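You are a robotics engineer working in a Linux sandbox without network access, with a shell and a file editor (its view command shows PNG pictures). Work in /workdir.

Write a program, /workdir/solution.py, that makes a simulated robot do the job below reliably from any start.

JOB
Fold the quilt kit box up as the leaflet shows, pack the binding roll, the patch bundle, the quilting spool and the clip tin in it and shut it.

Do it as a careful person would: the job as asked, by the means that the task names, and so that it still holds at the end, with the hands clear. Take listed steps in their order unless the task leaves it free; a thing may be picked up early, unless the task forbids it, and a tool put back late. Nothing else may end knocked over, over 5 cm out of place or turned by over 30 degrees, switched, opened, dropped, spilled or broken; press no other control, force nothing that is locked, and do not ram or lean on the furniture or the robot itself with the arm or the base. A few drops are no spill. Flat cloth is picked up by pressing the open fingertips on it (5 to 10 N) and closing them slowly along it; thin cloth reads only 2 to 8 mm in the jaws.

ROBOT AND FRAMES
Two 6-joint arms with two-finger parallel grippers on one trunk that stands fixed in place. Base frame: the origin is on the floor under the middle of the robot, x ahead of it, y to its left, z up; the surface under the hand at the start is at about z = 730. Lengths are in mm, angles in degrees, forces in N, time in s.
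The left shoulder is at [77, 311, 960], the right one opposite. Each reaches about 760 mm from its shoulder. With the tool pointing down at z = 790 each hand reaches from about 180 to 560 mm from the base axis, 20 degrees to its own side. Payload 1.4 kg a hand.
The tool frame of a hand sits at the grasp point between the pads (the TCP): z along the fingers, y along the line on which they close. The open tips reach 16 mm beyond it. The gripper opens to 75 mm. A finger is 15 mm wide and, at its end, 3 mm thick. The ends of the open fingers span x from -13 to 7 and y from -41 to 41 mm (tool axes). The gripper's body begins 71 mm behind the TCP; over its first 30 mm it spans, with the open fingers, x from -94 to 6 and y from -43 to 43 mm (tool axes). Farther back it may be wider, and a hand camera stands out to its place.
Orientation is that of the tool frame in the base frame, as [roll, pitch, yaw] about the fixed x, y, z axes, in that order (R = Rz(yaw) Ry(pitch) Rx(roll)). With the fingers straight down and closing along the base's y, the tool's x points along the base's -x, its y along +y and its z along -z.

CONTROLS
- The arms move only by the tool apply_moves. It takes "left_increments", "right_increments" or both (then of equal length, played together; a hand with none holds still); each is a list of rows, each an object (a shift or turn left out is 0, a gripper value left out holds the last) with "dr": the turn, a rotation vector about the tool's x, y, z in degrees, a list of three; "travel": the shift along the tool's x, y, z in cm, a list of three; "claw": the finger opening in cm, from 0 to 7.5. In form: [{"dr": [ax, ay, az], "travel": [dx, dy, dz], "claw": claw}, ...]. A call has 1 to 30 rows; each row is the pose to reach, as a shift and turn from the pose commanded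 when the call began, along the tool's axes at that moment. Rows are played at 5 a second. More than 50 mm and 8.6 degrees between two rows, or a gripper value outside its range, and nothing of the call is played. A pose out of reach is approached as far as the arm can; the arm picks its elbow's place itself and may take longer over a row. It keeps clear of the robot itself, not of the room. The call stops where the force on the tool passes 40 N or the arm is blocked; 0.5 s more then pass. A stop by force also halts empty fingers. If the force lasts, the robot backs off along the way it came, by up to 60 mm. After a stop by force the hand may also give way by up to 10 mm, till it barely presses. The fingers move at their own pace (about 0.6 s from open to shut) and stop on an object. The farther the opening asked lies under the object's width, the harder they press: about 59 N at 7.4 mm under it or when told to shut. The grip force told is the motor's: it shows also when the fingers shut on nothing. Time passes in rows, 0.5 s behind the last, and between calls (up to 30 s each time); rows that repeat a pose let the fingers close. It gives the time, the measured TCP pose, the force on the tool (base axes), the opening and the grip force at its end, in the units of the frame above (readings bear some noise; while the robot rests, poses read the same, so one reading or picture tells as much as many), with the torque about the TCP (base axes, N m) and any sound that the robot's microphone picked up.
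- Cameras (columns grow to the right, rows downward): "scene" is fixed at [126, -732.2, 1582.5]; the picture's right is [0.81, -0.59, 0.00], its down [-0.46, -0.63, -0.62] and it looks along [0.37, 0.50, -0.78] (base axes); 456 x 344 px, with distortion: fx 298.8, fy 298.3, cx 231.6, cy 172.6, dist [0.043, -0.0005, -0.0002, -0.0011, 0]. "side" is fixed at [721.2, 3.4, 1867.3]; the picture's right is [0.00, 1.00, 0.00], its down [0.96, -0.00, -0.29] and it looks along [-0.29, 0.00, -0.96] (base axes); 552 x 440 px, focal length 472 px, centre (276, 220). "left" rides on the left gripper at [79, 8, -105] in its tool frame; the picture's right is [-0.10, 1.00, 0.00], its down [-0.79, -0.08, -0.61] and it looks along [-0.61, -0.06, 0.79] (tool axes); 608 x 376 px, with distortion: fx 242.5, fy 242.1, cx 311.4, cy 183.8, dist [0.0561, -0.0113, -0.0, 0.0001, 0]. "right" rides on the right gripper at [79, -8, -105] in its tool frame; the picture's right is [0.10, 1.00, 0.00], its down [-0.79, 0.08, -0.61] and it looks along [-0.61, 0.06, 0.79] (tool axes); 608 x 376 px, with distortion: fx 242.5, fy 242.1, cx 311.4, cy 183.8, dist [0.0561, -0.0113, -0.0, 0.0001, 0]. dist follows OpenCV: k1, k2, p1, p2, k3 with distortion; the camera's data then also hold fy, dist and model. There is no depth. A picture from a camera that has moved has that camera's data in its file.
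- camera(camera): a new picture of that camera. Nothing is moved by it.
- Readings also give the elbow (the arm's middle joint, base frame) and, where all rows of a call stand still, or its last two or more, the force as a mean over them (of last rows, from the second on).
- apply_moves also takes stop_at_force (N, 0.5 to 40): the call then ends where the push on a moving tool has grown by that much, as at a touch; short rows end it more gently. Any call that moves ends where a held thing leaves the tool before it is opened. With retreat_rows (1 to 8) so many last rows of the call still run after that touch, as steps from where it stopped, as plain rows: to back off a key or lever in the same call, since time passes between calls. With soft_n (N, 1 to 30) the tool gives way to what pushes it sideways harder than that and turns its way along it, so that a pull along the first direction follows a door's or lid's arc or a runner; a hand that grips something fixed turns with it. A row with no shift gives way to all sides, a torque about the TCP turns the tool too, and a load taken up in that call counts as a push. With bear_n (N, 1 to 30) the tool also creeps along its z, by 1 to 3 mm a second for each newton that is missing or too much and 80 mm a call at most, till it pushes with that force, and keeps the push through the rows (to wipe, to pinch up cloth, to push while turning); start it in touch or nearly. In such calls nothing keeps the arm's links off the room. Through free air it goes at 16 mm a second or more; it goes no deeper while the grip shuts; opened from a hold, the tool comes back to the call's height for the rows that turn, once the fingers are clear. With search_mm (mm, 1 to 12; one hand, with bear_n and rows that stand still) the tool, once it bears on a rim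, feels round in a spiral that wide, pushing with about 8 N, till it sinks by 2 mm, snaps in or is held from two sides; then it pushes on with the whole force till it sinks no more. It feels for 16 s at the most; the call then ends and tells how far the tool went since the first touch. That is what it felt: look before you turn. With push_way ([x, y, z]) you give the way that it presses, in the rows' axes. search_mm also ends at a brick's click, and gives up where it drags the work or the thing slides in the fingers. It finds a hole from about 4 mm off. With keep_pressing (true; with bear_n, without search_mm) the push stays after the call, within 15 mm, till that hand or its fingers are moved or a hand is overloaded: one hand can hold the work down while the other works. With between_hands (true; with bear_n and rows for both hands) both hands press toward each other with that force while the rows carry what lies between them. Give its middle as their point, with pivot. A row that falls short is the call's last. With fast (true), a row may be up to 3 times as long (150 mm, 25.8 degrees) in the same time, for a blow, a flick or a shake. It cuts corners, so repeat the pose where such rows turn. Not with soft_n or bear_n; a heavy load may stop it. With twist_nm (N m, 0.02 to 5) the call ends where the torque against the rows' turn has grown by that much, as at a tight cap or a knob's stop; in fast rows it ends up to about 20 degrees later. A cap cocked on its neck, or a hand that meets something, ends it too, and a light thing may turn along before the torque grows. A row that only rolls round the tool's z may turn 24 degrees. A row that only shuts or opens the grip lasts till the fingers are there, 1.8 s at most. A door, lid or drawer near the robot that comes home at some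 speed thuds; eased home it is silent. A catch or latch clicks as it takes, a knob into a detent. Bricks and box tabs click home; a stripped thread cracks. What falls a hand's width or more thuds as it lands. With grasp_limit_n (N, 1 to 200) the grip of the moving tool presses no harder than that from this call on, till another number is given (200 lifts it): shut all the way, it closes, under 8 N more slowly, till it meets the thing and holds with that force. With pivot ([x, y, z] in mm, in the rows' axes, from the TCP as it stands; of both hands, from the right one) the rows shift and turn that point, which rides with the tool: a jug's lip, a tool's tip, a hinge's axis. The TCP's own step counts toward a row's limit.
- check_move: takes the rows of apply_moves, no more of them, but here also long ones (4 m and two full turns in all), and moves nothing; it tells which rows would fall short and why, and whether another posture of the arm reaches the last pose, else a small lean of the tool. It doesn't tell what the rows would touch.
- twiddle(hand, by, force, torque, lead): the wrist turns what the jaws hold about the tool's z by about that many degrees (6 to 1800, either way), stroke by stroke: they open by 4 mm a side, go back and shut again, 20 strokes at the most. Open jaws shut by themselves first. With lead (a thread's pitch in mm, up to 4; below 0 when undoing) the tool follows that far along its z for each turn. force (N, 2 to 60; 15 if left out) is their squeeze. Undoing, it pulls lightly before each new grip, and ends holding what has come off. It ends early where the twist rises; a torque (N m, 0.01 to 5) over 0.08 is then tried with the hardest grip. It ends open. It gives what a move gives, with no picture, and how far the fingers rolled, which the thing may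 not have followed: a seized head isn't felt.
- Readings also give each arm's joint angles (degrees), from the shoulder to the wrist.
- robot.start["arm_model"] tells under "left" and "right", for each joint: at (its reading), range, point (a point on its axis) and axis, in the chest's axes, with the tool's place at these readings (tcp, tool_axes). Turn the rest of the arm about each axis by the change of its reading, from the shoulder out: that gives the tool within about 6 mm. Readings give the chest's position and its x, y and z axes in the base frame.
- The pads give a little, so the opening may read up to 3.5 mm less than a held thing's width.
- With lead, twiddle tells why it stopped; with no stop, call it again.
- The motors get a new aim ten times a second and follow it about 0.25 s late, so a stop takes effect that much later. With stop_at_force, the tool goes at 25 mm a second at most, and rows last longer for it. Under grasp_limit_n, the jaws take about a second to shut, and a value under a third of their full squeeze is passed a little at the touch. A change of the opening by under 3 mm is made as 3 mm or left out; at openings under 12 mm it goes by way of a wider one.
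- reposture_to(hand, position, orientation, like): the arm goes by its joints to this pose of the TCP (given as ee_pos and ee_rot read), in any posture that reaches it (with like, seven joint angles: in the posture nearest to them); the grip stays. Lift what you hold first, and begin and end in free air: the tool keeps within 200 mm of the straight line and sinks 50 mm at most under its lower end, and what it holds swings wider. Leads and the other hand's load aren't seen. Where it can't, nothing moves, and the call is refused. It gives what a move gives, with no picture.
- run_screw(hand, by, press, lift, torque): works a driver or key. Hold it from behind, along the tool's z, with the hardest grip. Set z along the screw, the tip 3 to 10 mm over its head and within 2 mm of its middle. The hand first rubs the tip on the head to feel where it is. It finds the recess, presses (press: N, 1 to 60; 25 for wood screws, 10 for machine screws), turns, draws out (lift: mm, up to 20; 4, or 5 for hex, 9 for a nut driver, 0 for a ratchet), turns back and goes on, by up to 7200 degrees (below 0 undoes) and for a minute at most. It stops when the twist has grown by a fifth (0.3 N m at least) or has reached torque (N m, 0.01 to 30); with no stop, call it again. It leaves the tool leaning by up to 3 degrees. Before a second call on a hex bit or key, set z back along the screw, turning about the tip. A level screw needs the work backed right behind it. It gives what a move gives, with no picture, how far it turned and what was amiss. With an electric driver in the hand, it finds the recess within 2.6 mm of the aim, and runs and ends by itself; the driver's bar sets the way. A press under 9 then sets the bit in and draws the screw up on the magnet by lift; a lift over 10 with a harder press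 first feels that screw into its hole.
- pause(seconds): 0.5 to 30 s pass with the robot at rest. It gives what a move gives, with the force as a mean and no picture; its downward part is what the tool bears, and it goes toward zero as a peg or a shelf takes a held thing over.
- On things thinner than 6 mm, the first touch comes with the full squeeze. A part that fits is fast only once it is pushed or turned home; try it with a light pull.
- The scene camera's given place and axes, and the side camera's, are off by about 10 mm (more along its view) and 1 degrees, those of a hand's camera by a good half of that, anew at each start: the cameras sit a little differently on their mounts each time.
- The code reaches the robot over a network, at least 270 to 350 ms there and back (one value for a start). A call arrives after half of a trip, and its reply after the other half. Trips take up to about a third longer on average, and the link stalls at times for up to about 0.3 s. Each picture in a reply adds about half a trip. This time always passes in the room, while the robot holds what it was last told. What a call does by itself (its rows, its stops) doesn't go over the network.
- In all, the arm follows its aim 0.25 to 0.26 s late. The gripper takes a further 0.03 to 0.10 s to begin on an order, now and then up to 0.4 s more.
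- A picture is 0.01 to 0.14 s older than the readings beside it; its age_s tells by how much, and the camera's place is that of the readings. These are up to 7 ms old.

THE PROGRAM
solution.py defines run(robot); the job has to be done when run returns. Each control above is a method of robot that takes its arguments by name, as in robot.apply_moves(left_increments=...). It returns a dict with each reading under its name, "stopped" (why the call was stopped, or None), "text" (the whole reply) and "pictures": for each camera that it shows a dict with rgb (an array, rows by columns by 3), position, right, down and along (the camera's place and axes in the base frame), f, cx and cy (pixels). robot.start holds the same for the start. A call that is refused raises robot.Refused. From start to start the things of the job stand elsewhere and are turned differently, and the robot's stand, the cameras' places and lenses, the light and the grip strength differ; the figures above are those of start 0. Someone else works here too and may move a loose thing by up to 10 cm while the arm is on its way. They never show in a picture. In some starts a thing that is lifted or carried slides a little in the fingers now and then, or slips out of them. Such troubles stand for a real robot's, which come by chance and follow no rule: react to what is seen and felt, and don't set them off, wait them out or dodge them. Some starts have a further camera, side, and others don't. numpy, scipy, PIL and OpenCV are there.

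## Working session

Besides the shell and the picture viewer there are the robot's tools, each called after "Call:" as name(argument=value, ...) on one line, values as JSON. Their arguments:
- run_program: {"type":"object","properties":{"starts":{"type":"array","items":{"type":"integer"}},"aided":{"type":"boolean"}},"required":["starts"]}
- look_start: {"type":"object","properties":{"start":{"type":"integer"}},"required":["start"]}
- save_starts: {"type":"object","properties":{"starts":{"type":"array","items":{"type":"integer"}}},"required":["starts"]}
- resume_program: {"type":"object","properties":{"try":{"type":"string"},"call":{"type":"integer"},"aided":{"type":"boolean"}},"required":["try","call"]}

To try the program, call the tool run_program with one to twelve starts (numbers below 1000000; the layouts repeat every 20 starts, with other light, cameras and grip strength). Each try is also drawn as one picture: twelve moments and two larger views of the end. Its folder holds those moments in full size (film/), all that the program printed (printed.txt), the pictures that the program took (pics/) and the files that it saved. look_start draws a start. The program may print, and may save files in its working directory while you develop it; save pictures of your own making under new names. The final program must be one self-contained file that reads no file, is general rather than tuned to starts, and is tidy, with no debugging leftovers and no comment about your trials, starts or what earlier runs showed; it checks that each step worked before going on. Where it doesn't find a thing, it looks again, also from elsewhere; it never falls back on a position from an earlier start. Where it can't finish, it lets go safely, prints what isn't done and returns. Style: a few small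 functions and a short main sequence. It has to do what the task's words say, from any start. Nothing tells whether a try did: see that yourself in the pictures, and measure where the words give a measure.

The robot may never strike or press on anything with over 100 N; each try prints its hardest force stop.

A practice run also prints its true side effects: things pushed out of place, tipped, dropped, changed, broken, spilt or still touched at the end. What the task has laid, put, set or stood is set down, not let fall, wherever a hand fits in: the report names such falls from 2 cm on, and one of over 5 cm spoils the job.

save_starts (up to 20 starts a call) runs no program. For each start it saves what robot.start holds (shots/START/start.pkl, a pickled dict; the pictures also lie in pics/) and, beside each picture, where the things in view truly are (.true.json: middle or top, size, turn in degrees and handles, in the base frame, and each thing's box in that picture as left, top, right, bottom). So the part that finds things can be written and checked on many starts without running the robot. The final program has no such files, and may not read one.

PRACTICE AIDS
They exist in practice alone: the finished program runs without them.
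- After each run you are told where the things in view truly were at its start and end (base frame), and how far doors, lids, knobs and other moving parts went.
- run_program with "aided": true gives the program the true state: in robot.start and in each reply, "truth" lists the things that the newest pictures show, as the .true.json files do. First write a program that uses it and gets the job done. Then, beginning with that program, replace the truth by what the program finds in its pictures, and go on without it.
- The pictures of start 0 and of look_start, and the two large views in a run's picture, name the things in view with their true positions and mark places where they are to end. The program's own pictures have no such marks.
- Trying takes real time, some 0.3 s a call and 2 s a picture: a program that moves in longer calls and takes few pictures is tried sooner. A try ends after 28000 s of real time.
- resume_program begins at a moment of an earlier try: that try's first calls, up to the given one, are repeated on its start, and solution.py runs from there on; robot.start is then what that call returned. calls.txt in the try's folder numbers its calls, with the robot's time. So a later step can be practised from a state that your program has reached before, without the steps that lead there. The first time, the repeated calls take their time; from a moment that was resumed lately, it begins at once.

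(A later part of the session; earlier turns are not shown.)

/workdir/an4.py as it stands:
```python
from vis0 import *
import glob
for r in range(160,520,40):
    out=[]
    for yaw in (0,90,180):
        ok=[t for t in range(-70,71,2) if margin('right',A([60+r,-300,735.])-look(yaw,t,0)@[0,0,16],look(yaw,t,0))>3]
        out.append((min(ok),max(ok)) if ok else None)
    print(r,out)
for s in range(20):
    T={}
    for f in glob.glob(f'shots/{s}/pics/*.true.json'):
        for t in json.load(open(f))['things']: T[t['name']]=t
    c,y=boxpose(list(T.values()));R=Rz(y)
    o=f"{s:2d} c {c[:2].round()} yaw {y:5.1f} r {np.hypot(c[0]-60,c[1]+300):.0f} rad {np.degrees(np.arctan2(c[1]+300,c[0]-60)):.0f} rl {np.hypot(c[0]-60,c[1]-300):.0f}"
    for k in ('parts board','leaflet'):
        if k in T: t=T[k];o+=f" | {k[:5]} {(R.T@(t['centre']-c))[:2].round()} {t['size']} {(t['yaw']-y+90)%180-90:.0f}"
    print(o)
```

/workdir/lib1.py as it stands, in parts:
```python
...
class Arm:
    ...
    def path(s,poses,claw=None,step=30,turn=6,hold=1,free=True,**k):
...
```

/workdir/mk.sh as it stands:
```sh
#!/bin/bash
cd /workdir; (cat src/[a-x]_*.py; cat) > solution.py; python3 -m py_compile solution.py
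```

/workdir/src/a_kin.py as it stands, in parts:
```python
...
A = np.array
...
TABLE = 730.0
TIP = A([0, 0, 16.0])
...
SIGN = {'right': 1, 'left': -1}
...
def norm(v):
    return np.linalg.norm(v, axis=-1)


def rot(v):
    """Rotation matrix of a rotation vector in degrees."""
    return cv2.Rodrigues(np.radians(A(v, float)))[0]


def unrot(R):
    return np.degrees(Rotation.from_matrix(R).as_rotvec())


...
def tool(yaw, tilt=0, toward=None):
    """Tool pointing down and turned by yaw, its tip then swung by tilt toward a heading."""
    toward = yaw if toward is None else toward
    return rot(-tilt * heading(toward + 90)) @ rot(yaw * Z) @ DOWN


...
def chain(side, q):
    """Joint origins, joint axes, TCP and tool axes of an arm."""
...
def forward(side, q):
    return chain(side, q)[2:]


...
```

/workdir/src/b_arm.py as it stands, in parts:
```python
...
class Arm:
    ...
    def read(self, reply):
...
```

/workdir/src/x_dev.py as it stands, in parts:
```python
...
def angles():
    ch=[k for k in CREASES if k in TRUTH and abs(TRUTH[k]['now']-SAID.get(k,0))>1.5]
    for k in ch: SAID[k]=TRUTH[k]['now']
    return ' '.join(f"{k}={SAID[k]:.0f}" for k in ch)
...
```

View /workdir/m.png

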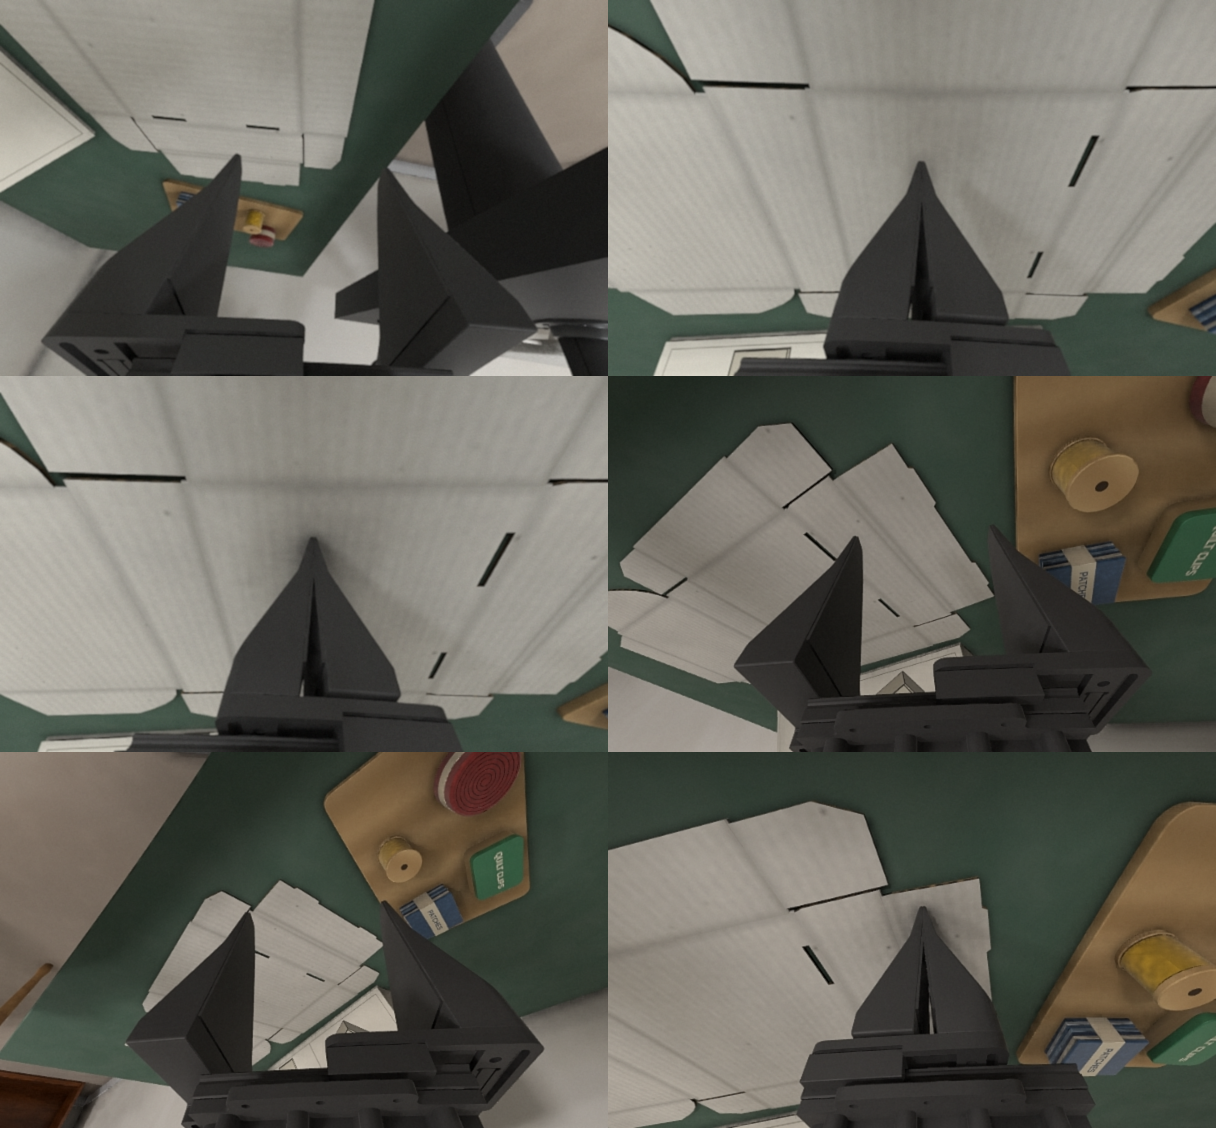

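```bash
cd /workdir && cat > src/c_box.py <<'E'


# The blank lying flat, y toward its front wall: each panel's parent, a point of its crease, its outward way.
CARD = 3.0
CREASES = {'front': ('base', 84.2 * Y, Y), 'top': ('front', 134.2 * Y, Y), 'inner': ('top', 140.9 * Y, Y),
           'back': ('base', -84.2 * Y, -Y), 'lid': ('back', -134.3 * Y, -Y), 'tuck': ('lid', -294 * Y, -Y)}
SHAPES = {'base': [(93.5, -84.2), (93.5, 84.2)], 'front': [(93.5, 84.2), (93.5, 134.2)],
          'top': [(91.3, 134.2), (91.3, 140.9)], 'inner': [(90.9, 140.9), (87.7, 187.8)],
          'back': [(93.5, -134.3), (93.5, -84.2)], 'lid': [(88.9, -294), (88.9, -134.3)],
          'tuck': [(73.2, -337.7), (85.2, -294)]}
SHAPES = {name: A(half + [(-x, y) for x, y in half[::-1]]) for name, half in SHAPES.items()}
for mark, sign in (('-', -1), ('+', 1)):
    CREASES['side' + mark] = ('base', 93.5 * sign * X, sign * X)
    CREASES['front ear' + mark] = ('side' + mark, A([118 * sign, 80.8, 0]), Y)
    CREASES['back ear' + mark] = ('side' + mark, A([118 * sign, -80.8, 0]), -Y)
    CREASES['wing' + mark] = ('lid', A([88.9 * sign, -230, 0]), sign * X)
    for name, shape in {'side': [(93.5, -80.8), (144, -80.8), (144, 80.8), (93.5, 80.8)],
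                        'front ear': [(96.7, 80.8), (142.5, 80.8), (142, 120), (131.7, 139.5), (96.7, 139.5)],
                        'back ear': [(96.7, -140.3), (132.3, -140.3), (142, -120.8), (142.5, -80.8), (96.7, -80.8)],
                        'wing': [(88.9, -288.7), (131.5, -272.5), (131.5, -187.7), (115, -159.7), (103, -148),
                                 (88.9, -142)]}.items():
        SHAPES[name + mark] = A(shape)[::sign] * [sign, 1]


def rim(shape, gap=7):
    """Points along a panel's outline, each with the outline's direction."""
    points = []
    for a, b in zip(shape, np.roll(shape, -1, 0)):
        n = int(norm(b - a) / gap)
        points += [[*(a + (b - a) * (i + 0.5) / n), 0, *((b - a) / norm(b - a)), 0] for i in range(n)]
    return A(points)


RIMS = {name: rim(shape) for name, shape in SHAPES.items()}
RIMS['inner'][:, 1] += 3.5 * (RIMS['inner'][:, 1] > 187) * (abs(abs(RIMS['inner'][:, 0]) - 51.5) < 16.5)


class Box:
    """Place of the box and the angles of its creases."""

    def __init__(self, centre, yaw, angles=np.zeros(len(CREASES))):
        self.centre, self.yaw, self.angle = A([centre[0], centre[1], TABLE]), yaw, dict(zip(CREASES, angles))

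    def way(self, v):
        return rot(self.yaw * Z) @ v

    def __call__(self, x, y, z):
        return self.centre + self.way([x, y, z])

    def frames(self, **angles):
        """For each panel, the rotation and shift that take the flat blank's middle plane into the room."""
        frames = {'base': (rot(self.yaw * Z), self.centre + CARD / 2 * Z)}
        for name, (parent, point, out) in CREASES.items():
            (R, p), fold = frames[parent], rot(A([out[1], -out[0], 0]) * angles.get(name, self.angle[name]))
            frames[name] = R @ fold, p + R @ (point - fold @ point)
        return frames

    def rims(self, eye):
        """The outlines of the faces turned toward an eye, and steps along them that keep the card on the left."""
        points, steps = [], []
        for name, (R, p) in self.frames().items():
            face = np.sign((eye - p) @ R[:, 2])
            points.append(p + (RIMS[name][:, :3] + face * CARD / 2 * Z) @ R.T)
            steps.append(face * RIMS[name][:, 3:] @ R.T)
        return np.vstack(points), np.vstack(steps)

    def hides(self, eye, points, clear=6):
        """Which points lie behind a panel."""
        hidden = np.zeros(len(points), bool)
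        for name, (R, p) in self.frames().items():
            e, rays, shape = (eye - p) @ R, (points - eye) @ R, SHAPES[name]
            k = -e[2] / (rays[:, 2] + 1e-9)
            d, edge = (e + k[:, None] * rays)[:, None, :2] - shape, np.roll(shape, -1, 0) - shape
            inside = (edge[:, 0] * d[..., 1] > edge[:, 1] * d[..., 0]).all(1)
            hidden |= inside & (k > 0) & ((1 - k) * norm(rays) > clear)
        return hidden
E
cat > src/c_eye.py <<'E'


LENS = {'right': A([79, -8, -105.0]), 'left': A([79, 8, -105.0])}


class Picture:
    """A hand camera's picture without distortion, and how that camera is said to sit on its tool."""

    def __init__(self, data, R):
        self.focal, self.middle = A([data['f'], data.get('fy', data['f'])]), A([data['cx'], data['cy']]) - 0.5
        K = np.c_[np.diag([*self.focal, 1])[:, :2], [*self.middle, 1]]
        self.rgb = cv2.undistort(np.asarray(data['rgb'], np.uint8), K, A(data.get('dist', [0.0] * 5))).astype('f4')
        self.axes = Rotation.from_matrix(R.T @ np.c_[data['right'], data['down'], data['along']]).as_matrix()

    def pixels(self, points, eye, axes):
        v = (points - eye) @ axes
        return v[..., :2] / np.maximum(v[..., 2:], 1) * self.focal + self.middle

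    def colours(self, pixels):
        return cv2.remap(self.rgb, pixels.astype('f4'), None, cv2.INTER_LINEAR)

    def edges(self, pixels, normals, reach):
        """How far along its normal from each pixel the card ends, and whether it does within reach."""
        s = np.arange(-reach - 4, reach + 4.1, 0.5)
        line = self.colours(pixels[:, None] + normals[:, None] * s[:, None])
        red, inner, outer, s = line[..., 0], line[:, :-16], line[:, 16:], s[8:-8]
        drop = red[:, 6:-10] - red[:, 10:-6]
        fits = (abs(inner[..., 1] / (inner[..., 0] + 1) - 1) < 0.14) & (inner[..., 2] > 0.7 * inner[..., 0])
        fits &= (drop > 0.2 * inner[..., 0]) & (inner[..., 0] > 60) & (outer[..., 1] > 0)
        if reach > 3:
            fits &= (outer[..., 1] * inner[..., 0] > 1.2 * outer[..., 0] * inner[..., 1])
        score = drop * fits * (1 - 0.4 * abs(s) / reach)
        best, rows = score.argmax(1), np.arange(len(pixels))
        near = np.clip(best[:, None] + np.arange(-3, 4), 0, len(s) - 1)
        weight = drop[rows[:, None], near].clip(0.01) ** 2
        return (weight * s[near]).sum(1) / weight.sum(1), (score[rows, best] > 0) & (abs(s[best]) < reach)

    def match(self, box, eye, axes, reach):
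        """The box's outline points that show as edges: their numbers, the edges' pixels and normals."""
        points, steps = box.rims(eye)
        pixels = self.pixels(points, eye, axes)
        along = self.pixels(points + steps, eye, axes) - pixels
        normals = along[:, ::-1] * [-1, 1] / (norm(along)[:, None] + 1e-9)
        shift, found = self.edges(pixels, normals, reach)
        found &= ((points - eye) @ axes[:, 2] > 40) & ~box.hides(eye, points)
        return np.flatnonzero(found), (pixels + shift[:, None] * normals)[found], normals[found]
E
cat > an1.py <<'E'
import pickle,sys,glob
for f in sorted(glob.glob('/workdir/src/[a-c]_*.py')): exec(open(f).read())
np.set_printoptions(precision=2,suppress=True,linewidth=170)
def nominal(d):
    p,R=forward(d['side'],d['q']);d['P']=Picture(d['pic'],R);return p+R@LENS[d['side']],R@d['P'].axes
def single(d,box,eye,axes,reaches=(40,25,12,6,3,3)):
    P=d['P']
    for reach in reaches:
        i,uv,n=P.match(box,eye,axes,reach)
        if len(i)<20: return None
        pts=box.rims(eye)[0][i]
        f=lambda x:((P.pixels(pts,eye+x[:3],rot(x[3:])@axes)-uv)*n).sum(1)
        r=least_squares(lambda x:np.r_[f(x),x*[.05,.05,.05,.2,.2,.2]],np.zeros(6),loss='soft_l1',f_scale=reach/8)
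        res=f(r.x);eye=eye+r.x[:3];axes=rot(r.x[3:])@axes
    return dict(eye=eye,axes=axes,i=i,pts=pts,uv=uv,n=n,res=res)
if __name__=='__main__':
    D=pickle.load(open(sys.argv[1],'rb'))
    for k,d in enumerate(D):
        eye,axes=nominal(d);d['m']=single(d,Box(*d['box']),eye,axes)
        if d['m']: print(k,d['side'][0],d['tag'][0],len(d['m']['i']),round(np.median(abs(d['m']['res'])),2),np.round(d['m']['eye']-eye),end=' | ')
    pickle.dump(D,open('/tmp/D.pkl','wb'))
    # residual by edge
    names=np.concatenate([[k]*len(RIMS[k]) for k in Box((0,0),0).frames()]);flat=np.vstack([RIMS[k] for k in Box((0,0),0).frames()])
    E={}
    for d in D:
        m=d['m']
        if not m or np.median(abs(m['res']))>.35: continue
        for i,r,p in zip(m['i'],m['res'],m['pts']): E.setdefault((names[i].strip('+-'),round(abs(flat[i,3]),1),round(flat[i,4]*np.sign(flat[i,0]+.01),1),round(flat[i,3],1) if abs(flat[i,3])==1 else 0),[]).append(-r*((p-m['eye'])@m['axes'][:,2])/242)
    print();print([(k,len(v),round(float(np.median(v)),1)) for k,v in E.items() if len(v)>15])
E
python3 an1.py runs/037_start13/cal.pkl | sed 's/np.float64//g;s/np.str_//g; s/  */ /g'
```

```text
0 r f 150 0.81 [32. 24. 13.] | 1 r f 74 1.28 [ 4. -59. -101.] | 2 r f 66 0.21 [ 133. -39. -179.] | 3 r f 133 0.56 [ 31. -67. -14.] | 4 r f 134 0.46 [ 41. 2. -15.] | 5 r f 182 0.2 [ 3. -7. -12.] | 6 r f 151 0.1 [ 5. -11. -9.] | 7 r f 159 0.17 [24. 1. -9.] | 8 r f 141 0.33 [13. -4. -9.] | 9 r f 129 0.39 [39. 21. 2.] | 10 r f 144 0.69 [-30. 23. -29.] | 11 r f 157 0.89 [-116. -38. -111.] | 12 r f 59 0.61 [-23. 71. -65.] | 13 r f 132 1.14 [ 57. -33. -52.] | 14 r f 105 0.65 [ 23. 8. -29.] | 15 r f 152 0.13 [17. -5. -9.] | 16 r f 192 0.25 [ 123. -108. -162.] | 17 r f 140 0.82 [ 52. -91. -19.] | 18 r f 68 0.32 [-19. 12.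 -41.] | 19 r f 148 0.12 [ 3. -10. -9.] | 20 r f 145 0.11 [ 1. -10. -16.] | 21 r f 135 0.12 [-4. -7. -7.] | 22 r a 133 0.33 [12. -9. -7.] | 23 r p 111 0.26 [ 12. -10. -6.] | 24 r p 111 0.27 [ 12. -10. -6.] | 25 r p 113 0.24 [ 12. -10. -4.] | 26 r p 113 0.27 [ 12. -10. -4.] | 27 r a 142 0.29 [ 13. -10. -5.] | 28 r a 43 0.62 [ -37. -112. -132.] | 29 r p 43 0.6 [ -82. -56. -112.] | 30 r p 44 0.5 [ -53. -82. -113.] | 31 r p 51 0.46 [ -76. -85. -109.] | 32 r p 59 0.71 [ -97. -43. -114.] | 33 r a 65 0.31 [-18. -3. -26.] | 34 r a 73 0.99 [ 12. -9. -43.] | 35 r p 201 0.98 [ 80. -252. -77.] | 36 r p 205 1.08 [ 79. -253. -74.] | 37 r p 215 1.16 [ 90. -258. -71.] | 38 r p 202 0.97 [ 79. -243. -72.] | 39 r a 73 1.03 [ 14. -10. -40.] | 40 r a 52 0.14 [ 48. 46. -10.] | 41 r p 36 0.23 [ 13. 38. -107.] | 42 r p 33 0.07 [ 26. 26. -104.] | 44 r p 39 0.08 [ 13. 39. -96.] | 45 r a 22 0.73 [ 35. 0. -115.] | 46 l f 92 0.7 [ -5. 12. -26.] | 47 l f 75 1.06 [ 29. -24. -99.] | 48 l f 150 1.2 [24. 11. -4.] | 49 l f 153 1.29 [ 73. -34. -102.] | 50 l f 144 0.89 [ 6. -6. -20.] | 51 l f 122 1.1 [-59. -22. -25.] | 52 l f 143 1.08 [-10. -78. -20.] | 53 l f 153 0.59 [ -1. -73. -27.] | 54 l f 99 0.78 [ -6. -7. -10.] | 55 l f 190 0.15 [-2. 8. -6.] | 56 l f 83 0.75 [ 42. -61. -4.] | 57 l f 122 0.63 [ 10. -67. -5.] | 58 l f 171 0.87 [ 4. -19. -59.] | 59 l f 159 0.52 [ -6. -88. -31.] | 60 l f 125 0.78 [ 42. -100. 29.] | 61 l f 115 1.28 [ -35. -108. 41.] | 62 l f 112 0.84 [ -33. -68. -206.] | 63 l f 115 0.22 [ 9. -0. -4.] | 64 l f 171 0.82 [-45. -34. -62.] | 65 l f 175 0.7 [ 21. 8. -16.] | 66 l f 215 0.1 [-5. 2. 1.] | 67 l f 200 0.29 [-4. 4. -6.] | 68 l a 80 0.38 [ 7. -14. -0.] | 69 l p 73 1.07 [ -6. -24. -13.] | 70 l p 67 1.04 [ -5. -24. -12.] | 71 l p 69 0.94 [ -6. -25. -12.] | 72 l p 68 1.11 [ -6. -27. -13.]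 | 73 l a 87 0.37 [17. -6. 5.] | 74 l a 102 1.16 [-49. 28. -45.] | 75 l p 104 0.91 [-69. 42. -29.] | 76 l p 100 0.88 [-67. -20. -30.] | 77 l p 121 0.95 [-133. 8. -21.] | 78 l p 125 0.91 [-174. 46. -12.] | 79 l a 108 0.79 [-96. 0. -33.] | 80 l a 140 0.79 [-10. -32. -66.] | 81 l p 201 0.98 [-20. -69. -79.] | 82 l p 198 0.62 [ -1. -89. -81.] | 83 l p 213 0.83 [ -4. -84. -80.] | 84 l p 112 1.0 [ -5. -85. -79.] | 85 l a 128 0.95 [ 27. -42. -68.] | 86 l a 133 0.51 [ 4. 5. -16.] | 87 l p 128 0.72 [ 6. 4. -12.] | 88 l p 84 0.89 [ 7. -5. -10.] | 89 l p 136 0.75 [ 8. 5. -9.] | 90 l p 62 0.76 [17. -5. 4.] | 91 l a 132 0.55 [ 5. 4. -12.] | 
[(('base', (0.0), (1.0), 0), 65, 0.1), (('base', (1.0), (0.0), (-1.0)), 43, -0.0), (('front', (0.0), (1.0), 0), 116, 0.8), (('front', (1.0), (0.0), (-1.0)), 23, 0.2), (('top', (1.0), (0.0), (-1.0)), 23, 0.2), (('inner', (0.1), (1.0), 0), 98, 0.1), (('inner', (1.0), (0.0), (-1.0)), 188, -0.1), (('side', (0.0), (1.0), 0), 421, -0.1), (('side', (1.0), (0.0), (-1.0)), 43, 0.1), (('front ear', (0.0), (1.0), 0), 64, -0.2), (('back', (0.0), (1.0), 0), 214, 0.1), (('back', (1.0), (0.0), (-1.0)), 28, 0.4), (('back', (1.0), (0.0), (1.0)), 29, 1.7), (('lid', (0.0), (1.0), 0), 79, 0.8), (('side', (1.0), (-0.0), (1.0)), 16, 1.7), (('front ear', (1.0), (-0.0), (-1.0)), 64, -0.0), (('front ear', (0.5), (0.9), 0), 48, -0.1), (('front ear', (0.0), (-1.0), 0), 142, -0.2), (('back ear', (0.0), (1.0), 0), 117, -0.2), (('back ear', (0.4), (0.9), 0), 77, -0.1), (('back ear', (1.0), (-0.0), (1.0)), 163, 0.2), (('back ear', (0.0), (-1.0), 0), 237, -0.3), (('wing', (0.9), (0.4), 0), 167, 0.1), (('wing', (0.7), (0.7), 0), 62, 0.3), (('wing', (0.5), (0.9), 0), 100, 0.1), (('wing', (0.0), (1.0), 0), 233, 0.0), (('lid', (1.0), (0.0), (1.0)), 24, 0.8), (('tuck', (0.3), (1.0),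 0), 63, -0.1), (('tuck', (1.0), (-0.0), (1.0)), 131, -0.0), (('side', (0.0), (-1.0), 0), 52, 0.0)]
```

```bash
cd /workdir && python3 - <<'E'
s=open('src/c_eye.py').read()
s=s.replace('''        found &= ((points - eye) @ axes[:, 2] > 40) & ~box.hides(eye, points)
''','''        beyond = points + normals @ axes[:, :2].T * (1.5 if reach <= 3 else 8)
        found &= ((points - eye) @ axes[:, 2] > 40) & ~box.covers(eye, beyond)
''')
open('src/c_eye.py','w').write(s)
s=open('src/c_box.py').read()
a=s.index('    def hides')
s=s[:a]+'''    def covers(self, eye, points):
        """Which lines of sight from an eye through these points meet a panel."""
        met = np.zeros(len(points), bool)
        for name, (R, p) in self.frames().items():
            e, rays, shape = (eye - p) @ R, (points - eye) @ R, SHAPES[name]
            k = (np.sign(e[2]) * CARD / 2 - e[2]) / (rays[:, 2] + 1e-9)
            d, edge = (e + k[:, None] * rays)[:, None, :2] - shape, np.roll(shape, -1, 0) - shape
            met |= (edge[:, 0] * d[..., 1] > edge[:, 1] * d[..., 0]).all(1) & (k > 0)
        return met
'''
s=s.replace("'front': [(93.5, 84.2), (93.5, 134.2)]","'front': [(94, 84.2), (94, 134.2)]").replace("[(88.9, -294), (88.9, -134.3)]","[(88.9, -294), (88.9, -134.3)]")
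open('src/c_box.py','w').write(s)
E
cat > an2.py <<'E'
from an1 import *
D=pickle.load(open(sys.argv[1],'rb'))
def gravity(side,q):
    points,axes,tcp,T=chain(side,q)
    masses=[(1,(points[1]+points[2])/2,1.5),(2,(points[2]+points[3])/2,1.0),(3,points[4],0.8),(5,points[4]+T@[10,0,70],0.8)]
    return A([sum(m*9.8e-3*np.cross(axes[j],c-points[j])@-Z for k,c,m in masses if k>=j) for j in range(6)])
def cam(d,off,mount):
    p,R=forward(d['side'],d['q']+off);return p+R@(LENS[d['side']]+mount[:3]),R@rot(mount[3:])@d['P'].axes
def pixres(d,off,mount,db=np.zeros(3)):
    m=d['m'];c,yaw=d['box'];pts=c+[db[0],db[1],0]+(m['pts']-c)@rot(db[2]*Z).T
    return ((d['P'].pixels(pts,*cam(d,off,mount))-m['uv'])*m['n']).sum(1)
def good(d): return d['m'] and np.median(abs(d['m']['res']))<.25 and len(d['m']['i'])>40
SIG=A([1.5,1.5,1.5,2,2,2,6,6,6,.6,.6,.6])
def fit(S):
    r=least_squares(lambda x:np.concatenate([pixres(d,x[:6],x[6:])*.2 for d in S]+[x/SIG]),np.zeros(12),loss='soft_l1',f_scale=.5);return r.x
if __name__=='__main__':
  for d in D: d['m']=single(d,Box(*d['box']),*nominal(d)) if d['tag']=='free' else (nominal(d) and None)
  for side in SIGN:
    S=[d for d in D if d['side']==side];print(side,'good',sum(bool(good(d)) for d in S))
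    for it in range(2):
        x=fit([d for d in S if good(d) and d['tag']=='free'])
        for d in S: d['m']=single(d,Box(*d['box']),*cam(d,x[:6],x[6:]),(12,6,3,3))
    print(x,'good',sum(bool(good(d)) for d in S))
    for d in S:
        if good(d):
            e,a=cam(d,x[:6],x[6:]);m=d['m'];p,R=forward(side,d['q']+x[:6]);tip=p+R@TIP
            true=m['eye']+m['axes']@a.T@(tip-e)
            print(d['tag'][0],len(m['i']),np.round(true-tip,1),*( [round(tip[2]-730,1),int(-d['push'][2])] if d['tag']=='press' else []),end=' |')
    print()
  pickle.dump(D,open('/tmp/D.pkl','wb'))
E
python3 an2.py runs/037_start13/cal.pkl | sed 's/  */ /g;s/\[ /[/g'
```

```text
right good 22
[0.09 0.23 -0.78 2.18 -0.02 -3.83 -8.07 -0.05 14.97 -0.08 0.52 -0.09] good 37
f 181 [1.7 1. -0.1] |f 135 [5.1 -6.2 -0.4] |f 99 [2.6 -6.9 -6.9] |f 111 [4.4 -3.5 -0.6] |f 196 [4.5 -3.1 0.8] |f 174 [4.7 -0.9 1.8] |f 148 [1.4 5.5 -4.2] |f 155 [9. -5.6 0.3] |f 155 [0.5 1.2 -0. ] |f 182 [3.3 5.1 -1.3] |f 167 [3.4 -3.2 -0.8] |f 142 [0.3 4.8 -0.5] |f 98 [1.3 -0.3 1.3] |f 149 [2.5 -2.8 -4.5] |f 141 [2.5 8.9 -1.6] |f 150 [4.6 -3.2 1.5] |f 107 [2.3 0.4 2.6] |f 127 [5. -5.4 -0.7] |f 97 [2.6 1.2 0.8] |f 147 [4.2 1.1 1.6] |f 142 [3.2 1.7 -3.6] |f 135 [7.4 4.3 1.9] |p 104 [4. -3.1 3.6] 3.7 3 |p 104 [4.1 -2.8 4.5] 2.7 8 |p 103 [4.3 -2.5 5.8] 1.7 14 |p 104 [4.6 -2.7 6.5] 0.5 22 |a 78 [6.1 0.6 1.9] |p 73 [4.8 2.1 3.1] 3.6 3 |p 73 [5.1 2. 4.1] 2.6 8 |p 73 [5.6 2.6 5. ] 1.7 14 |p 73 [7.1 2.7 6.6] 0.2 22 |a 79 [7.1 1.1 4.5] |a 108 [4.8 -0.3 0.9] |p 81 [5.8 -1.4 3.6] 3.6 3 |p 83 [4.1 4.2 5.7] 1.8 8 |p 86 [4.7 0.3 7. ] 0.6 14 |a 99 [7. -0.9 5.9] |
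left good 22
[-0.79 1. -1.1 1.53 0.2 1.56 -2.46 -3.77 -1.21 -0.19 0.57 -0.03] good 43
f 157 [1.3 1.3 -0. ] |f 146 [-3.1 -0.4 -0.7] |f 182 [0.4 -0.1 -0.1] |f 167 [-1.4 0.6 0.2] |f 211 [1.3 0. 1.1] |f 159 [-1.4 -0.2 -0.1] |f 180 [-0.2 -2.6 -0.5] |f 205 [-0.5 -0.1 0.1] |f 184 [1.1 -0.8 1.1] |f 180 [0.2 -0.1 1. ] |f 164 [0.7 1.2 -2.2] |f 243 [-0.3 0.7 -0.8] |f 238 [0.6 2.4 -0.3] |f 257 [0.7 -2.9 0.3] |f 191 [-1.2 -1.5 -0.6] |f 180 [-0.2 -4.2 1. ] |f 145 [-3.1 -3.1 0.2] |f 112 [0.4 -1.9 0.3] |f 253 [-1.8 -4. -0.9] |f 225 [-3.5 0.5 -2.9] |f 206 [-0.7 -3. 0.4] |f 167 [-0.8 -0.4 0.9] |a 124 [-0.8 -2.1 0.8] |p 108 [-0.1 -2.1 2.5] 1.5 3 |p 107 [0.1 -2.3 3.5] 0.4 8 |a 119 [-0.2 -2.7 1.5] |a 112 [-2.8 -1. -1.8] |p 118 [-1.9 -1.4 1.6] 2.1 3 |p 116 [-0.5 -1.2 3.4] 0.3 8 |p 119 [0.4 -2.1 5.2] -1.7 14 |a 134 [-1.5 0.3 -0.6] |a 214 [-1.8 -2.1 2.4] |p 195 [-0.6 -1.1 3.7] 0.7 3 |p 195 [-0.3 -0.9 5. ] -0.7 8 |p 199 [1.1 -0.8 6.5] -2.6 14 |p 195 [1.2 -1.9 8.2] -4.3 22 |a 212 [-1.5 -1.7 3.9] |a 143 [-1.8 -0.9 -0.9] |p 128 [-1.2 -1.3 1.5] 1.9 3 |p 129 [-0.5 -1.6 3. ] 0.5 8 |p 135 [0.8 -1.5 4.2] -0.9 14 |p 130 [3. -3.7 7.4] -4.2 22 |a 143 [-0.2 -1.1 2.9] |
```

```bash
cd /workdir && cat > an3.py <<'E'
import sys;sys.argv=['','/tmp/D.pkl']
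from an2 import *
S=[d for d in D if good(d) and d['tag']!='after']
for d in S:
    points,axes,tcp,T=chain(d['side'],d['q']);tip=tcp+T@TIP
    d['tau']=gravity(d['side'],d['q'])+np.cross(axes,tip-points)@(-d['push'])/1000
    d['dir']=np.sign(d['cmd']-d['q'])
    # information of the single view
    m=d['m'];f=lambda x:((d['P'].pixels(m['pts'],m['eye']+x[:3],rot(x[3:])@m['axes'])-m['uv'])*m['n']).sum(1)
    ok=abs(m['res'])<.6;J=A([(f(e*1e-2)-f(-e*1e-2))[ok]/2e-2 for e in np.eye(6)]).T
    C=np.linalg.inv(J.T@J/1.0**2)+np.diag([.7,.7,.7,.12,.12,.12])**2;d['W']=np.linalg.cholesky(np.linalg.inv(C)).T
def model(x,d,use):
    k=0 if d['side']=='right' else 12
    c,b,l=x[24:30],x[30:36],x[36:42]
    return x[k:k+6]+use[0]*c*d['tau']+use[1]*b*np.tanh(d['tau']/.05)+use[2]*l*d['dir'],x[k+6:k+12]
def res(x,use,raw=False):
    out=[]
    for d in S:
        off,mt=model(x,d,use);e,a=cam(d,off,mt);m=d['m'];p,R=forward(d['side'],d['q']+off);tip=p+R@TIP
        if raw: out.append(np.r_[m['eye']+m['axes']@a.T@(tip-e)-tip,unrot(m['axes']@a.T),tip[2]-733 if d['tag']=='press' else 0]);continue
        out.append(d['W']@np.r_[m['eye']-e,unrot(m['axes']@a.T)])
        if d['tag']=='press': out.append([tip[2]-733.5])
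    return A(out) if raw else np.concatenate(out+[x[:24]/np.r_[SIG,SIG],x[24:]])
for use in ((0,0,0),(1,0,0),(1,1,0),(1,1,1)):
    r=least_squares(res,np.zeros(42),args=(use,),loss='soft_l1',f_scale=2);e=res(r.x,use,True)
    print(use,round(r.cost),'\n',r.x[:12],'\n',r.x[12:24],'\n',r.x[24:].reshape(3,6).tolist() and np.round(r.x[24:],2))
    for s in SIGN: print('  rms',s,np.sqrt((e[[d['side']==s for d in S]]**2).mean(0)))
E
python3 an3.py
```

```text
(0, 0, 0) 901 
 [-0.29  1.2  -2.95  4.23 -0.34 -4.3  -6.49  1.15 16.72  0.08  0.09 -0.21] 
 [-0.6   0.48 -0.8   1.61  0.48  2.81 -2.66 -1.88  0.36 -0.24  0.53  1.33] 
 [0. 0. 0. 0. 0. 0. 0. 0. 0. 0. 0. 0. 0. 0. 0. 0. 0. 0.]
  rms right [2.73 3.91 4.04 0.3  0.22 0.19 0.83]
  rms left [1.47 1.34 2.38 0.31 0.23 0.26 1.27]
(1, 0, 0) 717 
 [-0.2   1.22 -3.35  4.07 -0.36 -4.33 -6.76  0.56 16.03  0.14  0.05 -0.1 ] 
 [-0.55  0.63 -1.5   1.47  0.47  1.97 -2.05 -3.19 -0.48 -0.38  0.51  0.42] 
 [-0.    0.    0.11  0.44  0.4   0.34  0.    0.    0.    0.    0.    0.    0.    0.    0.    0.    0.    0.  ]
  rms right [2.52 3.86 3.49 0.26 0.19 0.18 0.74]
  rms left [1.15 1.7  1.39 0.2  0.24 0.25 0.56]
(1, 1, 0) 715 
 [-0.2   0.79 -3.37  4.07 -0.36 -4.33 -6.78  0.54 16.03  0.14  0.05 -0.1 ] 
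 [-0.55  0.2  -1.52  1.49  0.48  1.96 -2.08 -3.21 -0.46 -0.39  0.5   0.41] 
 [ 0.    0.    0.11  0.49  0.45  0.32  0.    0.43  0.03 -0.05 -0.03  0.    0.    0.    0.    0.    0.    0.  ]
  rms right [2.55 3.85 3.48 0.26 0.19 0.18 0.73]
  rms left [1.14 1.69 1.38 0.2  0.24 0.25 0.52]
(1, 1, 1) 656 
 [-0.21  0.89 -3.35  4.06 -0.41 -4.37 -6.59  0.54 15.76  0.14  0.01 -0.14] 
 [-0.6   0.24 -1.41  1.44  0.46  2.05 -2.51 -3.11 -0.77 -0.39  0.41  0.51] 
 [-0.    0.    0.09  0.44  0.44  0.54 -0.    0.5   0.04 -0.02 -0.06 -0.09 -0.14 -0.12 -0.01 -0.03 -0.06 -0.07]
  rms right [2.43 3.6  3.39 0.25 0.21 0.15 0.67]
  rms left [0.99 1.57 1.18 0.2  0.22 0.25 0.53]
```

```bash
cd /workdir && cat > /tmp/t.py <<'E'
import sys;sys.argv=['','/tmp/D.pkl'];sys.path.insert(0,'/workdir')
from an2 import *
for d in D[:3]+D[50:52]:
    p,R=forward(d['side'],d['q']);print(d['side'],R.T@(d['pic']['position']-p),d['pic']['f'],d['P'].axes[:,2])
E
python3 /tmp/t.py
python3 - <<'E'
s=open('/workdir/an3.py').read()
s=s[:s.index('def model')]+'''
names='b.x b.y b.z t.x t.y L1 L2 L3 w.x w.y'.split()
def full(d,x,extra):
    off=x[:6]+A([0,0,.11,.44,.44,.44])*d['tau'];e,a=cam(d,off,x[6:12]);pts,axes,tcp,T=chain(d['side'],d['q']+off)
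    u=lambda v:v/norm(v)
    sh=extra[:3]+extra[5]*u(pts[2]-pts[1])+extra[6]*u(pts[3]-pts[2])+extra[7]*u(pts[4]-pts[3])
    Rt=rot([extra[3]/8,extra[4]/8,0]);Rw=rot(extra[8]/4*u(np.cross(axes[3],axes[4]))+extra[9]/4*u(np.cross(axes[4],axes[5])))
    mv=lambda p:pts[0]+Rt@(pts[4]+Rw@(p-pts[4])-pts[0])+sh
    return mv(e),Rt@Rw@a,mv(tcp+T@TIP)
for side in SIGN:
  T=[d for d in S if d['side']==side]
  def res(x,mask):
    out=[]
    for d in T:
        e,a,tip=full(d,x,x[12:]*mask);m=d['m'];out.append(d['W']@np.r_[m['eye']-e,unrot(m['axes']@a.T)])
        if d['tag']=='press': out.append([tip[2]-733.5])
    return np.concatenate(out+[x[:12]/SIG,x[12:]/10])
  for sel in ([],[0,1,2],[3,4],[5,6,7],[8,9],range(10)):
    mask=np.zeros(10);mask[list(sel)]=1
    r=least_squares(res,np.zeros(22),args=(mask,),loss='soft_l1',f_scale=2);print(side,round(r.cost),np.round(r.x[:12],1),{names[i]:round(float(r.x[12+i]),1) for i in sel})
'''
open('/workdir/an4.py','w').write(s)
E
python3 an4.py | sed 's/  */ /g'
```

```text
right [  78.56   -8.4  -104.93] 242.5 [-0.61  0.06  0.79]
right [  78.53   -8.61 -105.06] 242.5 [-0.61  0.06  0.79]
right [  78.43   -8.36 -104.82] 242.5 [-0.61  0.06  0.79]
left [  78.6     8.43 -104.81] 242.5 [-0.61 -0.06  0.79]
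left [  78.55    8.5  -104.99] 242.5 [-0.61 -0.06  0.79]
right 473 [-0.2 1.3 -3.4 4.1 -0.4 -4.3 -6.7 0.6 16.1 0.1 0. -0.1] {}
right 127 [-0.2 -0.3 0.4 2. -0.4 -4.4 -4.2 0.7 12.6 0.2 -0.1 -0. ] {'b.x': 14.7, 'b.y': 1.2, 'b.z': 2.0}
right 417 [-0.2 2.6 -3.2 3.8 -0.4 -4.4 -6.7 0.6 15.7 0.2 0.1 -0.1] {'t.x': 0.9, 't.y': -10.7}
right 377 [-0.2 0.4 -1.7 3.3 -0.4 -4.5 -5.5 1. 16.8 0.2 -0. 0. ] {'L1': 0.9, 'L2': 8.0, 'L3': -4.5}
right 472 [-0.2 1.2 -3.3 3.9 -0.4 -4.3 -6.6 0.6 16.2 0.1 0. -0.1] {'w.x': 0.3, 'w.y': -0.8}
right 105 [-0.3 0.4 0.1 2.1 -0.4 -4.3 -4.4 0.5 12.4 0.2 -0.1 -0.1] {'b.x': 14.1, 'b.y': 1.5, 'b.z': 0.5, 't.x': 0.6, 't.y': -5.3, 'L1': -0.2, 'L2': -1.1, 'L3': 0.6, 'w.x': 0.3, 'w.y': -1.1}
left 244 [-0.6 0.7 -1.5 1.5 0.5 2. -2.1 -3.2 -0.4 -0.4 0.5 0.4] {}
left 205 [-0.3 0.5 -0.2 0.5 0.6 1.7 -1.9 -3.6 -0.7 -0.3 0.4 0. ] {'b.x': 3.7, 'b.y': -1.3, 'b.z': 3.5}
left 187 [-0.5 1.1 -1.4 1.3 -0.1 1.7 -2.1 -4. -0.4 -0.4 0.5 -0.2] {'t.x': 1.6, 't.y': -6.9}
left 227 [-0.6 0.8 -1.2 1.1 0.5 1.6 -1.8 -3.7 0.2 -0.4 0.5 0.1] {'L1': 1.2, 'L2': 0.7, 'L3': -2.4}
left 235 [-0.6 0.7 -1.5 1.3 0.5 2.4 -1.8 -3.2 -0.3 -0.3 0.5 0.5] {'w.x': 1.5, 'w.y': -0.6}
left 142 [-0.3 0.8 -0.3 0.4 0. 1.9 -1.7 -4. -0.9 -0.2 0.4 -0.4] {'b.x': 3.7, 'b.y': -1.2, 'b.z': 3.4, 't.x': 2.2, 't.y': -6.5, 'L1': -0.4, 'L2': -0.0, 'L3': 0.9, 'w.x': 1.1, 'w.y': -0.6}
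```

```bash
cd /workdir && cat > /tmp/t.py <<'E'
import sys;sys.argv=['','/tmp/D.pkl'];sys.path.insert(0,'/workdir')
from an2 import *
last=None
for k,d in enumerate(D):
    v=(int(d['box'][0][0]),int(d['box'][0][1]),round(float(d['box'][1]),1))
    if v!=last: print(k,v,end=' ');last=v
print()
L=pickle.load(open('/workdir/runs/037_start13/log.pkl','rb'))
for k in (0,5,30,100,160): print(k,L[k]['o']['chest position'],L[k]['o']['chest axes'])
for s in (13,16,7,8,0,1,2,3):
    st=pickle.load(open(f'/workdir/shots/{s}/start.pkl','rb'));print(s,st['chest position'],[st['arm_model'][a]['joints'][0]['point'] if 'joints' in st['arm_model'][a] else list(st['arm_model'][a])[:5] for a in SIGN],
      [np.round(forward(a,np.delete(A(st[a+'_joint angles']),2))[0]-st[a+'_ee_pos'],1) for a in SIGN])
E
python3 /tmp/t.py; cat runs/037_start13/out.txt | cut -c1-200 | head
```

```text
0 (462, -176, 9.8) 41 (466, -174, 9.8) 42 (466, -173, 9.8) 45 (467, -173, 9.8) 75 (467, -174, 9.8) 79 (468, -175, 9.8) 81 (468, -176, 9.2) 85 (468, -176, 9.8) 
0 [0.1, 0.0, 960.1] [[1.0, 0.0, 0.0], [0.0, 1.0, -0.0001], [0.0, 0.0001, 1.0]]
5 [0.1, 0.0, 960.1] [[1.0, 0.0, 0.0], [0.0, 1.0, 0.0], [0.0, 0.0, 1.0]]
30 [0.1, 0.0, 960.1] [[1.0, 0.0, 0.0], [0.0, 1.0, 0.0], [0.0, 0.0, 1.0]]
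100 [0.1, 0.0, 960.1] [[1.0, 0.0, 0.0], [0.0, 1.0, 0.0], [0.0, 0.0, 1.0]]
160 [0.1, 0.0, 960.1] [[1.0, 0.0, 0.0], [0.0, 1.0, 0.0], [0.0, 0.0, 1.0]]
13 [0.1, 0.0, 960.1] [['at', 'range', 'point', 'axis', 'slides'], ['at', 'range', 'point', 'axis', 'slides']] [array([-0.1,  0.4, -0.3]), array([-0.4,  0.1,  0.1])]
16 [0.2, 0.1, 960.2] [['at', 'range', 'point', 'axis', 'slides'], ['at', 'range', 'point', 'axis', 'slides']] [array([-0. , -0.1, -0.1]), array([-0. ,  0.1, -0.1])]
7 [0.1, -0.0, 960.0] [['at', 'range', 'point', 'axis', 'slides'], ['at', 'range', 'point', 'axis', 'slides']] [array([-0.3,  0. ,  0.2]), array([-0.2, -0.2,  0.2])]
8 [-0.0, 0.1, 960.0] [['at', 'range', 'point', 'axis', 'slides'], ['at', 'range', 'point', 'axis', 'slides']] [array([ 0.3,  0.2, -0. ]), array([-0.4,  0.2,  0.1])]
0 [0.0, 0.1, 959.7] [['at', 'range', 'point', 'axis', 'slides'], ['at', 'range', 'point', 'axis', 'slides']] [array([ 0.4,  0. , -0. ]), array([ 0.2, -0.2, -0. ])]
1 [-0.0, -0.0, 959.9] [['at', 'range', 'point', 'axis', 'slides'], ['at', 'range', 'point', 'axis', 'slides']] [array([-0.2,  0.2, -0. ]), array([-0.4,  0.2, -0.1])]
2 [0.1, -0.0, 960.1] [['at', 'range', 'point', 'axis', 'slides'], ['at', 'range', 'point', 'axis', 'slides']] [array([ 0.1, -0.2, -0.2]), array([-0.3,  0.4, -0.3])]
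3 [-0.0, -0.1, 960.0] [['at', 'range', 'point', 'axis', 'slides'], ['at', 'range', 'point', 'axis', 'slides']] [array([-0.2, -0.1,  0.1]), array([-0.1,  0. ,  0.2])]
```

```bash
cd /workdir && cat > /tmp/t.py <<'E'
import sys;sys.argv=['','/tmp/D.pkl'];sys.path.insert(0,'/workdir')
from an2 import *
for side in SIGN:
    o=[]
    for d in [d for d in D if d['side']==side and good(d) and d['tag']=='free'][:12]:
        m=d['m'];P=d['P']
        f=lambda x:(((P.pixels(m['pts'],m['eye']+x[:3],rot(x[3:6])@m['axes'])-P.middle)*(1+x[6]/100)+P.middle-m['uv'])*m['n']).sum(1)
        o.append(least_squares(f,np.zeros(7),loss='soft_l1',f_scale=.3).x[6])
    print(side,A(o))
E
python3 /tmp/t.py; ./mk.sh < /tmp/m.txt
```

```text
right [ 0.01  1.21  1.81  1.19  0.2  -0.26  0.45  6.96  0.03  0.25  0.33 -0.04]
left [-0.23 -0.84  0.55  0.15  0.64 -0.37  1.65  0.63  0.82  0.4  -4.75 -0.46]
```

Call:
run_program(starts=[16,15], aided=true)

```text
start 16: the program ran to its end; ended at 404 s after 258 calls; force stops 0; side effects: none; picture: runs/038_start16/film.png
truly, at the start (base frame, mm): quilt kit box middle [431.0, -170.0, 731.0], turned 176.0 degrees; binding roll middle [299.0, 189.0, 753.0], turned -90.0 degrees; quilt kit box inside top [431.0, -172.0, 733.0], turned 176.0 degrees; patch bundle middle [423.0, 125.0, 749.0], turned -86.0 degrees; quilting spool middle [326.0, 117.0, 755.0], turned -90.0 degrees; clip tin middle [401.0, 195.0, 747.0], turned -93.0 degrees; quilt kit box right front ear middle [321.0, -52.0, 731.0], turned to -0.0 degrees (shut 90.0, open 0.0); quilt kit box right side middle [313.0, -161.0, 731.0], turned to 0.0 degrees (shut 90.0, open 0.0); parts board middle [361.0, 157.0, 734.0], turned -90.0 degrees; quilt kit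 box front wall middle [439.0, -61.0, 731.0], turned to -0.0 degrees (shut 90.0, open 0.0); quilt kit box right back ear middle [305.0, -270.0, 731.0], turned to 0.0 degrees (shut 90.0, open 0.0); quilt kit box wall top middle [441.0, -33.0, 731.0], turned to -0.0 degrees (shut 90.0, open 0.0); quilt kit box inner wall middle [444.0, -5.0, 731.0], turned to -0.0 degrees (shut 90.0, open 0.0); quilt kit box back wall middle [423.0, -279.0, 731.0], turned to -0.0 degrees (shut 90.0, open 0.0); quilt kit box right lid wing middle [307.0, -378.0, 731.0], turned to 0.0 degrees (shut 90.0, open 0.0); quilt kit box left front ear middle [558.0, -69.0, 731.0], turned to -0.0 degrees (shut 90.0, open 0.0)
truly, at the end (base frame, mm): quilt kit box middle [439.0, -170.0, 732.0], turned 176.0 degrees; binding roll middle [299.0, 189.0, 753.0], turned -90.0 degrees; quilt kit box inside top [439.0, -172.0, 733.0], turned 176.0 degrees; patch bundle middle [423.0, 125.0, 749.0], turned -86.0 degrees; quilting spool middle [326.0, 117.0, 755.0], turned -90.0 degrees; clip tin middle [401.0, 195.0, 747.0], turned -93.0 degrees; quilt kit box right front ear middle [329.0, -52.0, 732.0], turned to 0.0 degrees (shut 90.0, open 0.0); quilt kit box front wall middle [447.0, -61.0, 732.0], turned to 0.0 degrees (shut 90.0, open 0.0); quilt kit box wall top middle [449.0, -33.0, 732.0], turned to -0.0 degrees (shut 90.0, open 0.0); quilt kit box inner wall middle [451.0, -5.0, 732.0], turned to 0.2 degrees (shut 90.0, open 0.0); quilt kit box right side middle [321.0, -161.0, 732.0], turned to 0.0 degrees (shut 90.0, open 0.0); quilt kit box left front ear middle [565.0, -70.0, 732.0], turned to 0.0 degrees (shut 90.0, open 0.0); quilt kit box right back ear middle [313.0, -270.0, 732.0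], turned to 0.0 degrees (shut 90.0, open 0.0); quilt kit box left side middle [557.0, -179.0, 732.0], turned to 0.0 degrees (shut 90.0, open 0.0); quilt kit box back wall middle [431.0, -279.0, 732.0], turned to -0.0 degrees (shut 90.0, open 0.0); parts board middle [361.0, 157.0, 734.0], turned -90.0 degrees
truly, parts that move: quilt kit box right front ear turns from 90 (shut) to 0 (open) degrees: -0 at the start, -0 to -0 on the way, 0 at the end; quilt kit box right side turns from 90 (shut) to 0 (open) degrees: 0 at the start, 0 to 0 on the way, 0 at the end; quilt kit box front wall turns from 90 (shut) to 0 (open) degrees: -0 at the start, -0 to 0.1 on the way, 0 at the end; quilt kit box right back ear turns from 90 (shut) to 0 (open) degrees: 0 at the start, 0 to 0 on the way, 0 at the end; quilt kit box wall top turns from 90 (shut) to 0 (open) degrees: -0 at the start, -0.2 to -0 on the way, -0 at the end; quilt kit box inner wall turns from 90 (shut) to 0 (open) degrees: -0 at the start, -0 to 0.3 on the way, 0.2 at the end; quilt kit box back wall turns from 90 (shut) to 0 (open) degrees: -0 at the start, -0 to -0 on the way, -0 at the end; quilt kit box right lid wing turns from 90 (shut) to 0 (open) degrees: 0 at the start, 0 to 0 on the way, 0 at the end

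start 15: the program ran to its end; ended at 400 s after 254 calls; force stops 0; side effects: none; picture: runs/038_start15/film.png
truly, at the start (base frame, mm): quilt kit box middle [430.0, -160.0, 731.0], turned 176.0 degrees; binding roll middle [426.0, 140.0, 753.0], turned -14.0 degrees; quilt kit box inside top [429.0, -161.0, 733.0], turned 176.0 degrees; patch bundle middle [519.0, 245.0, 749.0], turned -10.0 degrees; quilting spool middle [502.0, 149.0, 755.0], turned -14.0 degrees; clip tin middle [445.0, 241.0, 747.0], turned -17.0 degrees; quilt kit box right front ear middle [318.0, -42.0, 731.0], turned to -0.0 degrees (shut 90.0, open 0.0); quilt kit box right side middle [311.0, -152.0, 731.0], turned to 0.0 degrees (shut 90.0, open 0.0); quilt kit box front wall middle [437.0, -51.0, 731.0], turned to -0.0 degrees (shut 90.0, open 0.0); quilt kit box wall top middle [438.0, -22.0, 731.0], turned to -0.0 degrees (shut 90.0, open 0.0); quilt kit box inner wall middle [440.0, 5.0, 731.0], turned to -0.0 degrees (shut 90.0, open 0.0); quilt kit box right back ear middle [304.0, -261.0, 731.0], turned to 0.0 degrees (shut 90.0, open 0.0); quilt kit box back wall middle [423.0, -269.0, 731.0], turned to -0.0 degrees (shut 90.0, open 0.0); quilt kit box left front ear middle [555.0, -58.0, 731.0], turned to -0.0 degrees (shut 90.0, open 0.0); quilt kit box left side middle [548.0, -167.0, 731.0], turned to 0.0 degrees (shut 90.0, open 0.0); quilt kit box left back ear middle [541.0, -276.0, 731.0], turned to 0.0 degrees (shut 90.0, open 0.0)
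truly, at the end (base frame, mm): quilt kit box middle [436.0, -163.0, 732.0], turned 176.0 degrees; binding roll middle [426.0, 140.0, 753.0], turned -14.0 degrees; quilt kit box inside top [436.0, -165.0, 733.0], turned 176.0 degrees; patch bundle middle [519.0, 245.0, 749.0], turned -10.0 degrees; quilting spool middle [502.0, 149.0, 755.0], turned -14.0 degrees; clip tin middle [445.0, 241.0, 747.0], turned -17.0 degrees; quilt kit box right front ear middle [326.0, -45.0, 732.0], turned to 0.0 degrees (shut 90.0, open 0.0); quilt kit box front wall middle [444.0, -54.0, 731.0], turned to 0.0 degrees (shut 90.0, open 0.0); quilt kit box wall top middle [446.0, -26.0, 732.0], turned to 0.1 degrees (shut 90.0, open 0.0); quilt kit box inner wall middle [448.0, 2.0, 732.0], turned to 0.0 degrees (shut 90.0, open 0.0); quilt kit box right side middle [318.0, -155.0, 732.0], turned to 0.0 degrees (shut 90.0, open 0.0); quilt kit box left front ear middle [563.0, -62.0, 732.0], turned to 0.0 degrees (shut 90.0, open 0.0); quilt kit box left side middle [555.0, -172.0, 732.0], turned to 0.0 degrees (shut 90.0, open 0.0); quilt kit box right back ear middle [310.0, -263.0, 732.0], turned to 0.0 degrees (shut 90.0, open 0.0); quilt kit box back wall middle [429.0, -272.0, 732.0], turned to -0.0 degrees (shut 90.0, open 0.0); parts board middle [472.0, 193.0, 734.0], turned -14.0 degrees
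truly, parts that move: quilt kit box right front ear turns from 90 (shut) to 0 (open) degrees: -0 at the start, -0 to -0 on the way, 0 at the end; quilt kit box right side turns from 90 (shut) to 0 (open) degrees: 0 at the start, 0 to 0 on the way, 0 at the end; quilt kit box front wall turns from 90 (shut) to 0 (open) degrees: -0 at the start, -0 to -0 on the way, 0 at the end; quilt kit box wall top turns from 90 (shut) to 0 (open) degrees: -0 at the start, -0 to 0.1 on the way, 0.1 at the end; quilt kit box inner wall turns from 90 (shut) to 0 (open) degrees: -0 at the start, -0 to 0.1 on the way, 0 at the end; quilt kit box right back ear turns from 90 (shut) to 0 (open) degrees: 0 at the start, 0 to 0 on the way, 0 at the end; quilt kit box back wall turns from 90 (shut) to 0 (open) degrees: -0 at the start, -0 to -0 on the way, -0 at the end; quilt kit box left front ear turns from 90 (shut) to 0 (open) degrees: -0 at the start, -0 to -0 on the way, 0 at the end
```

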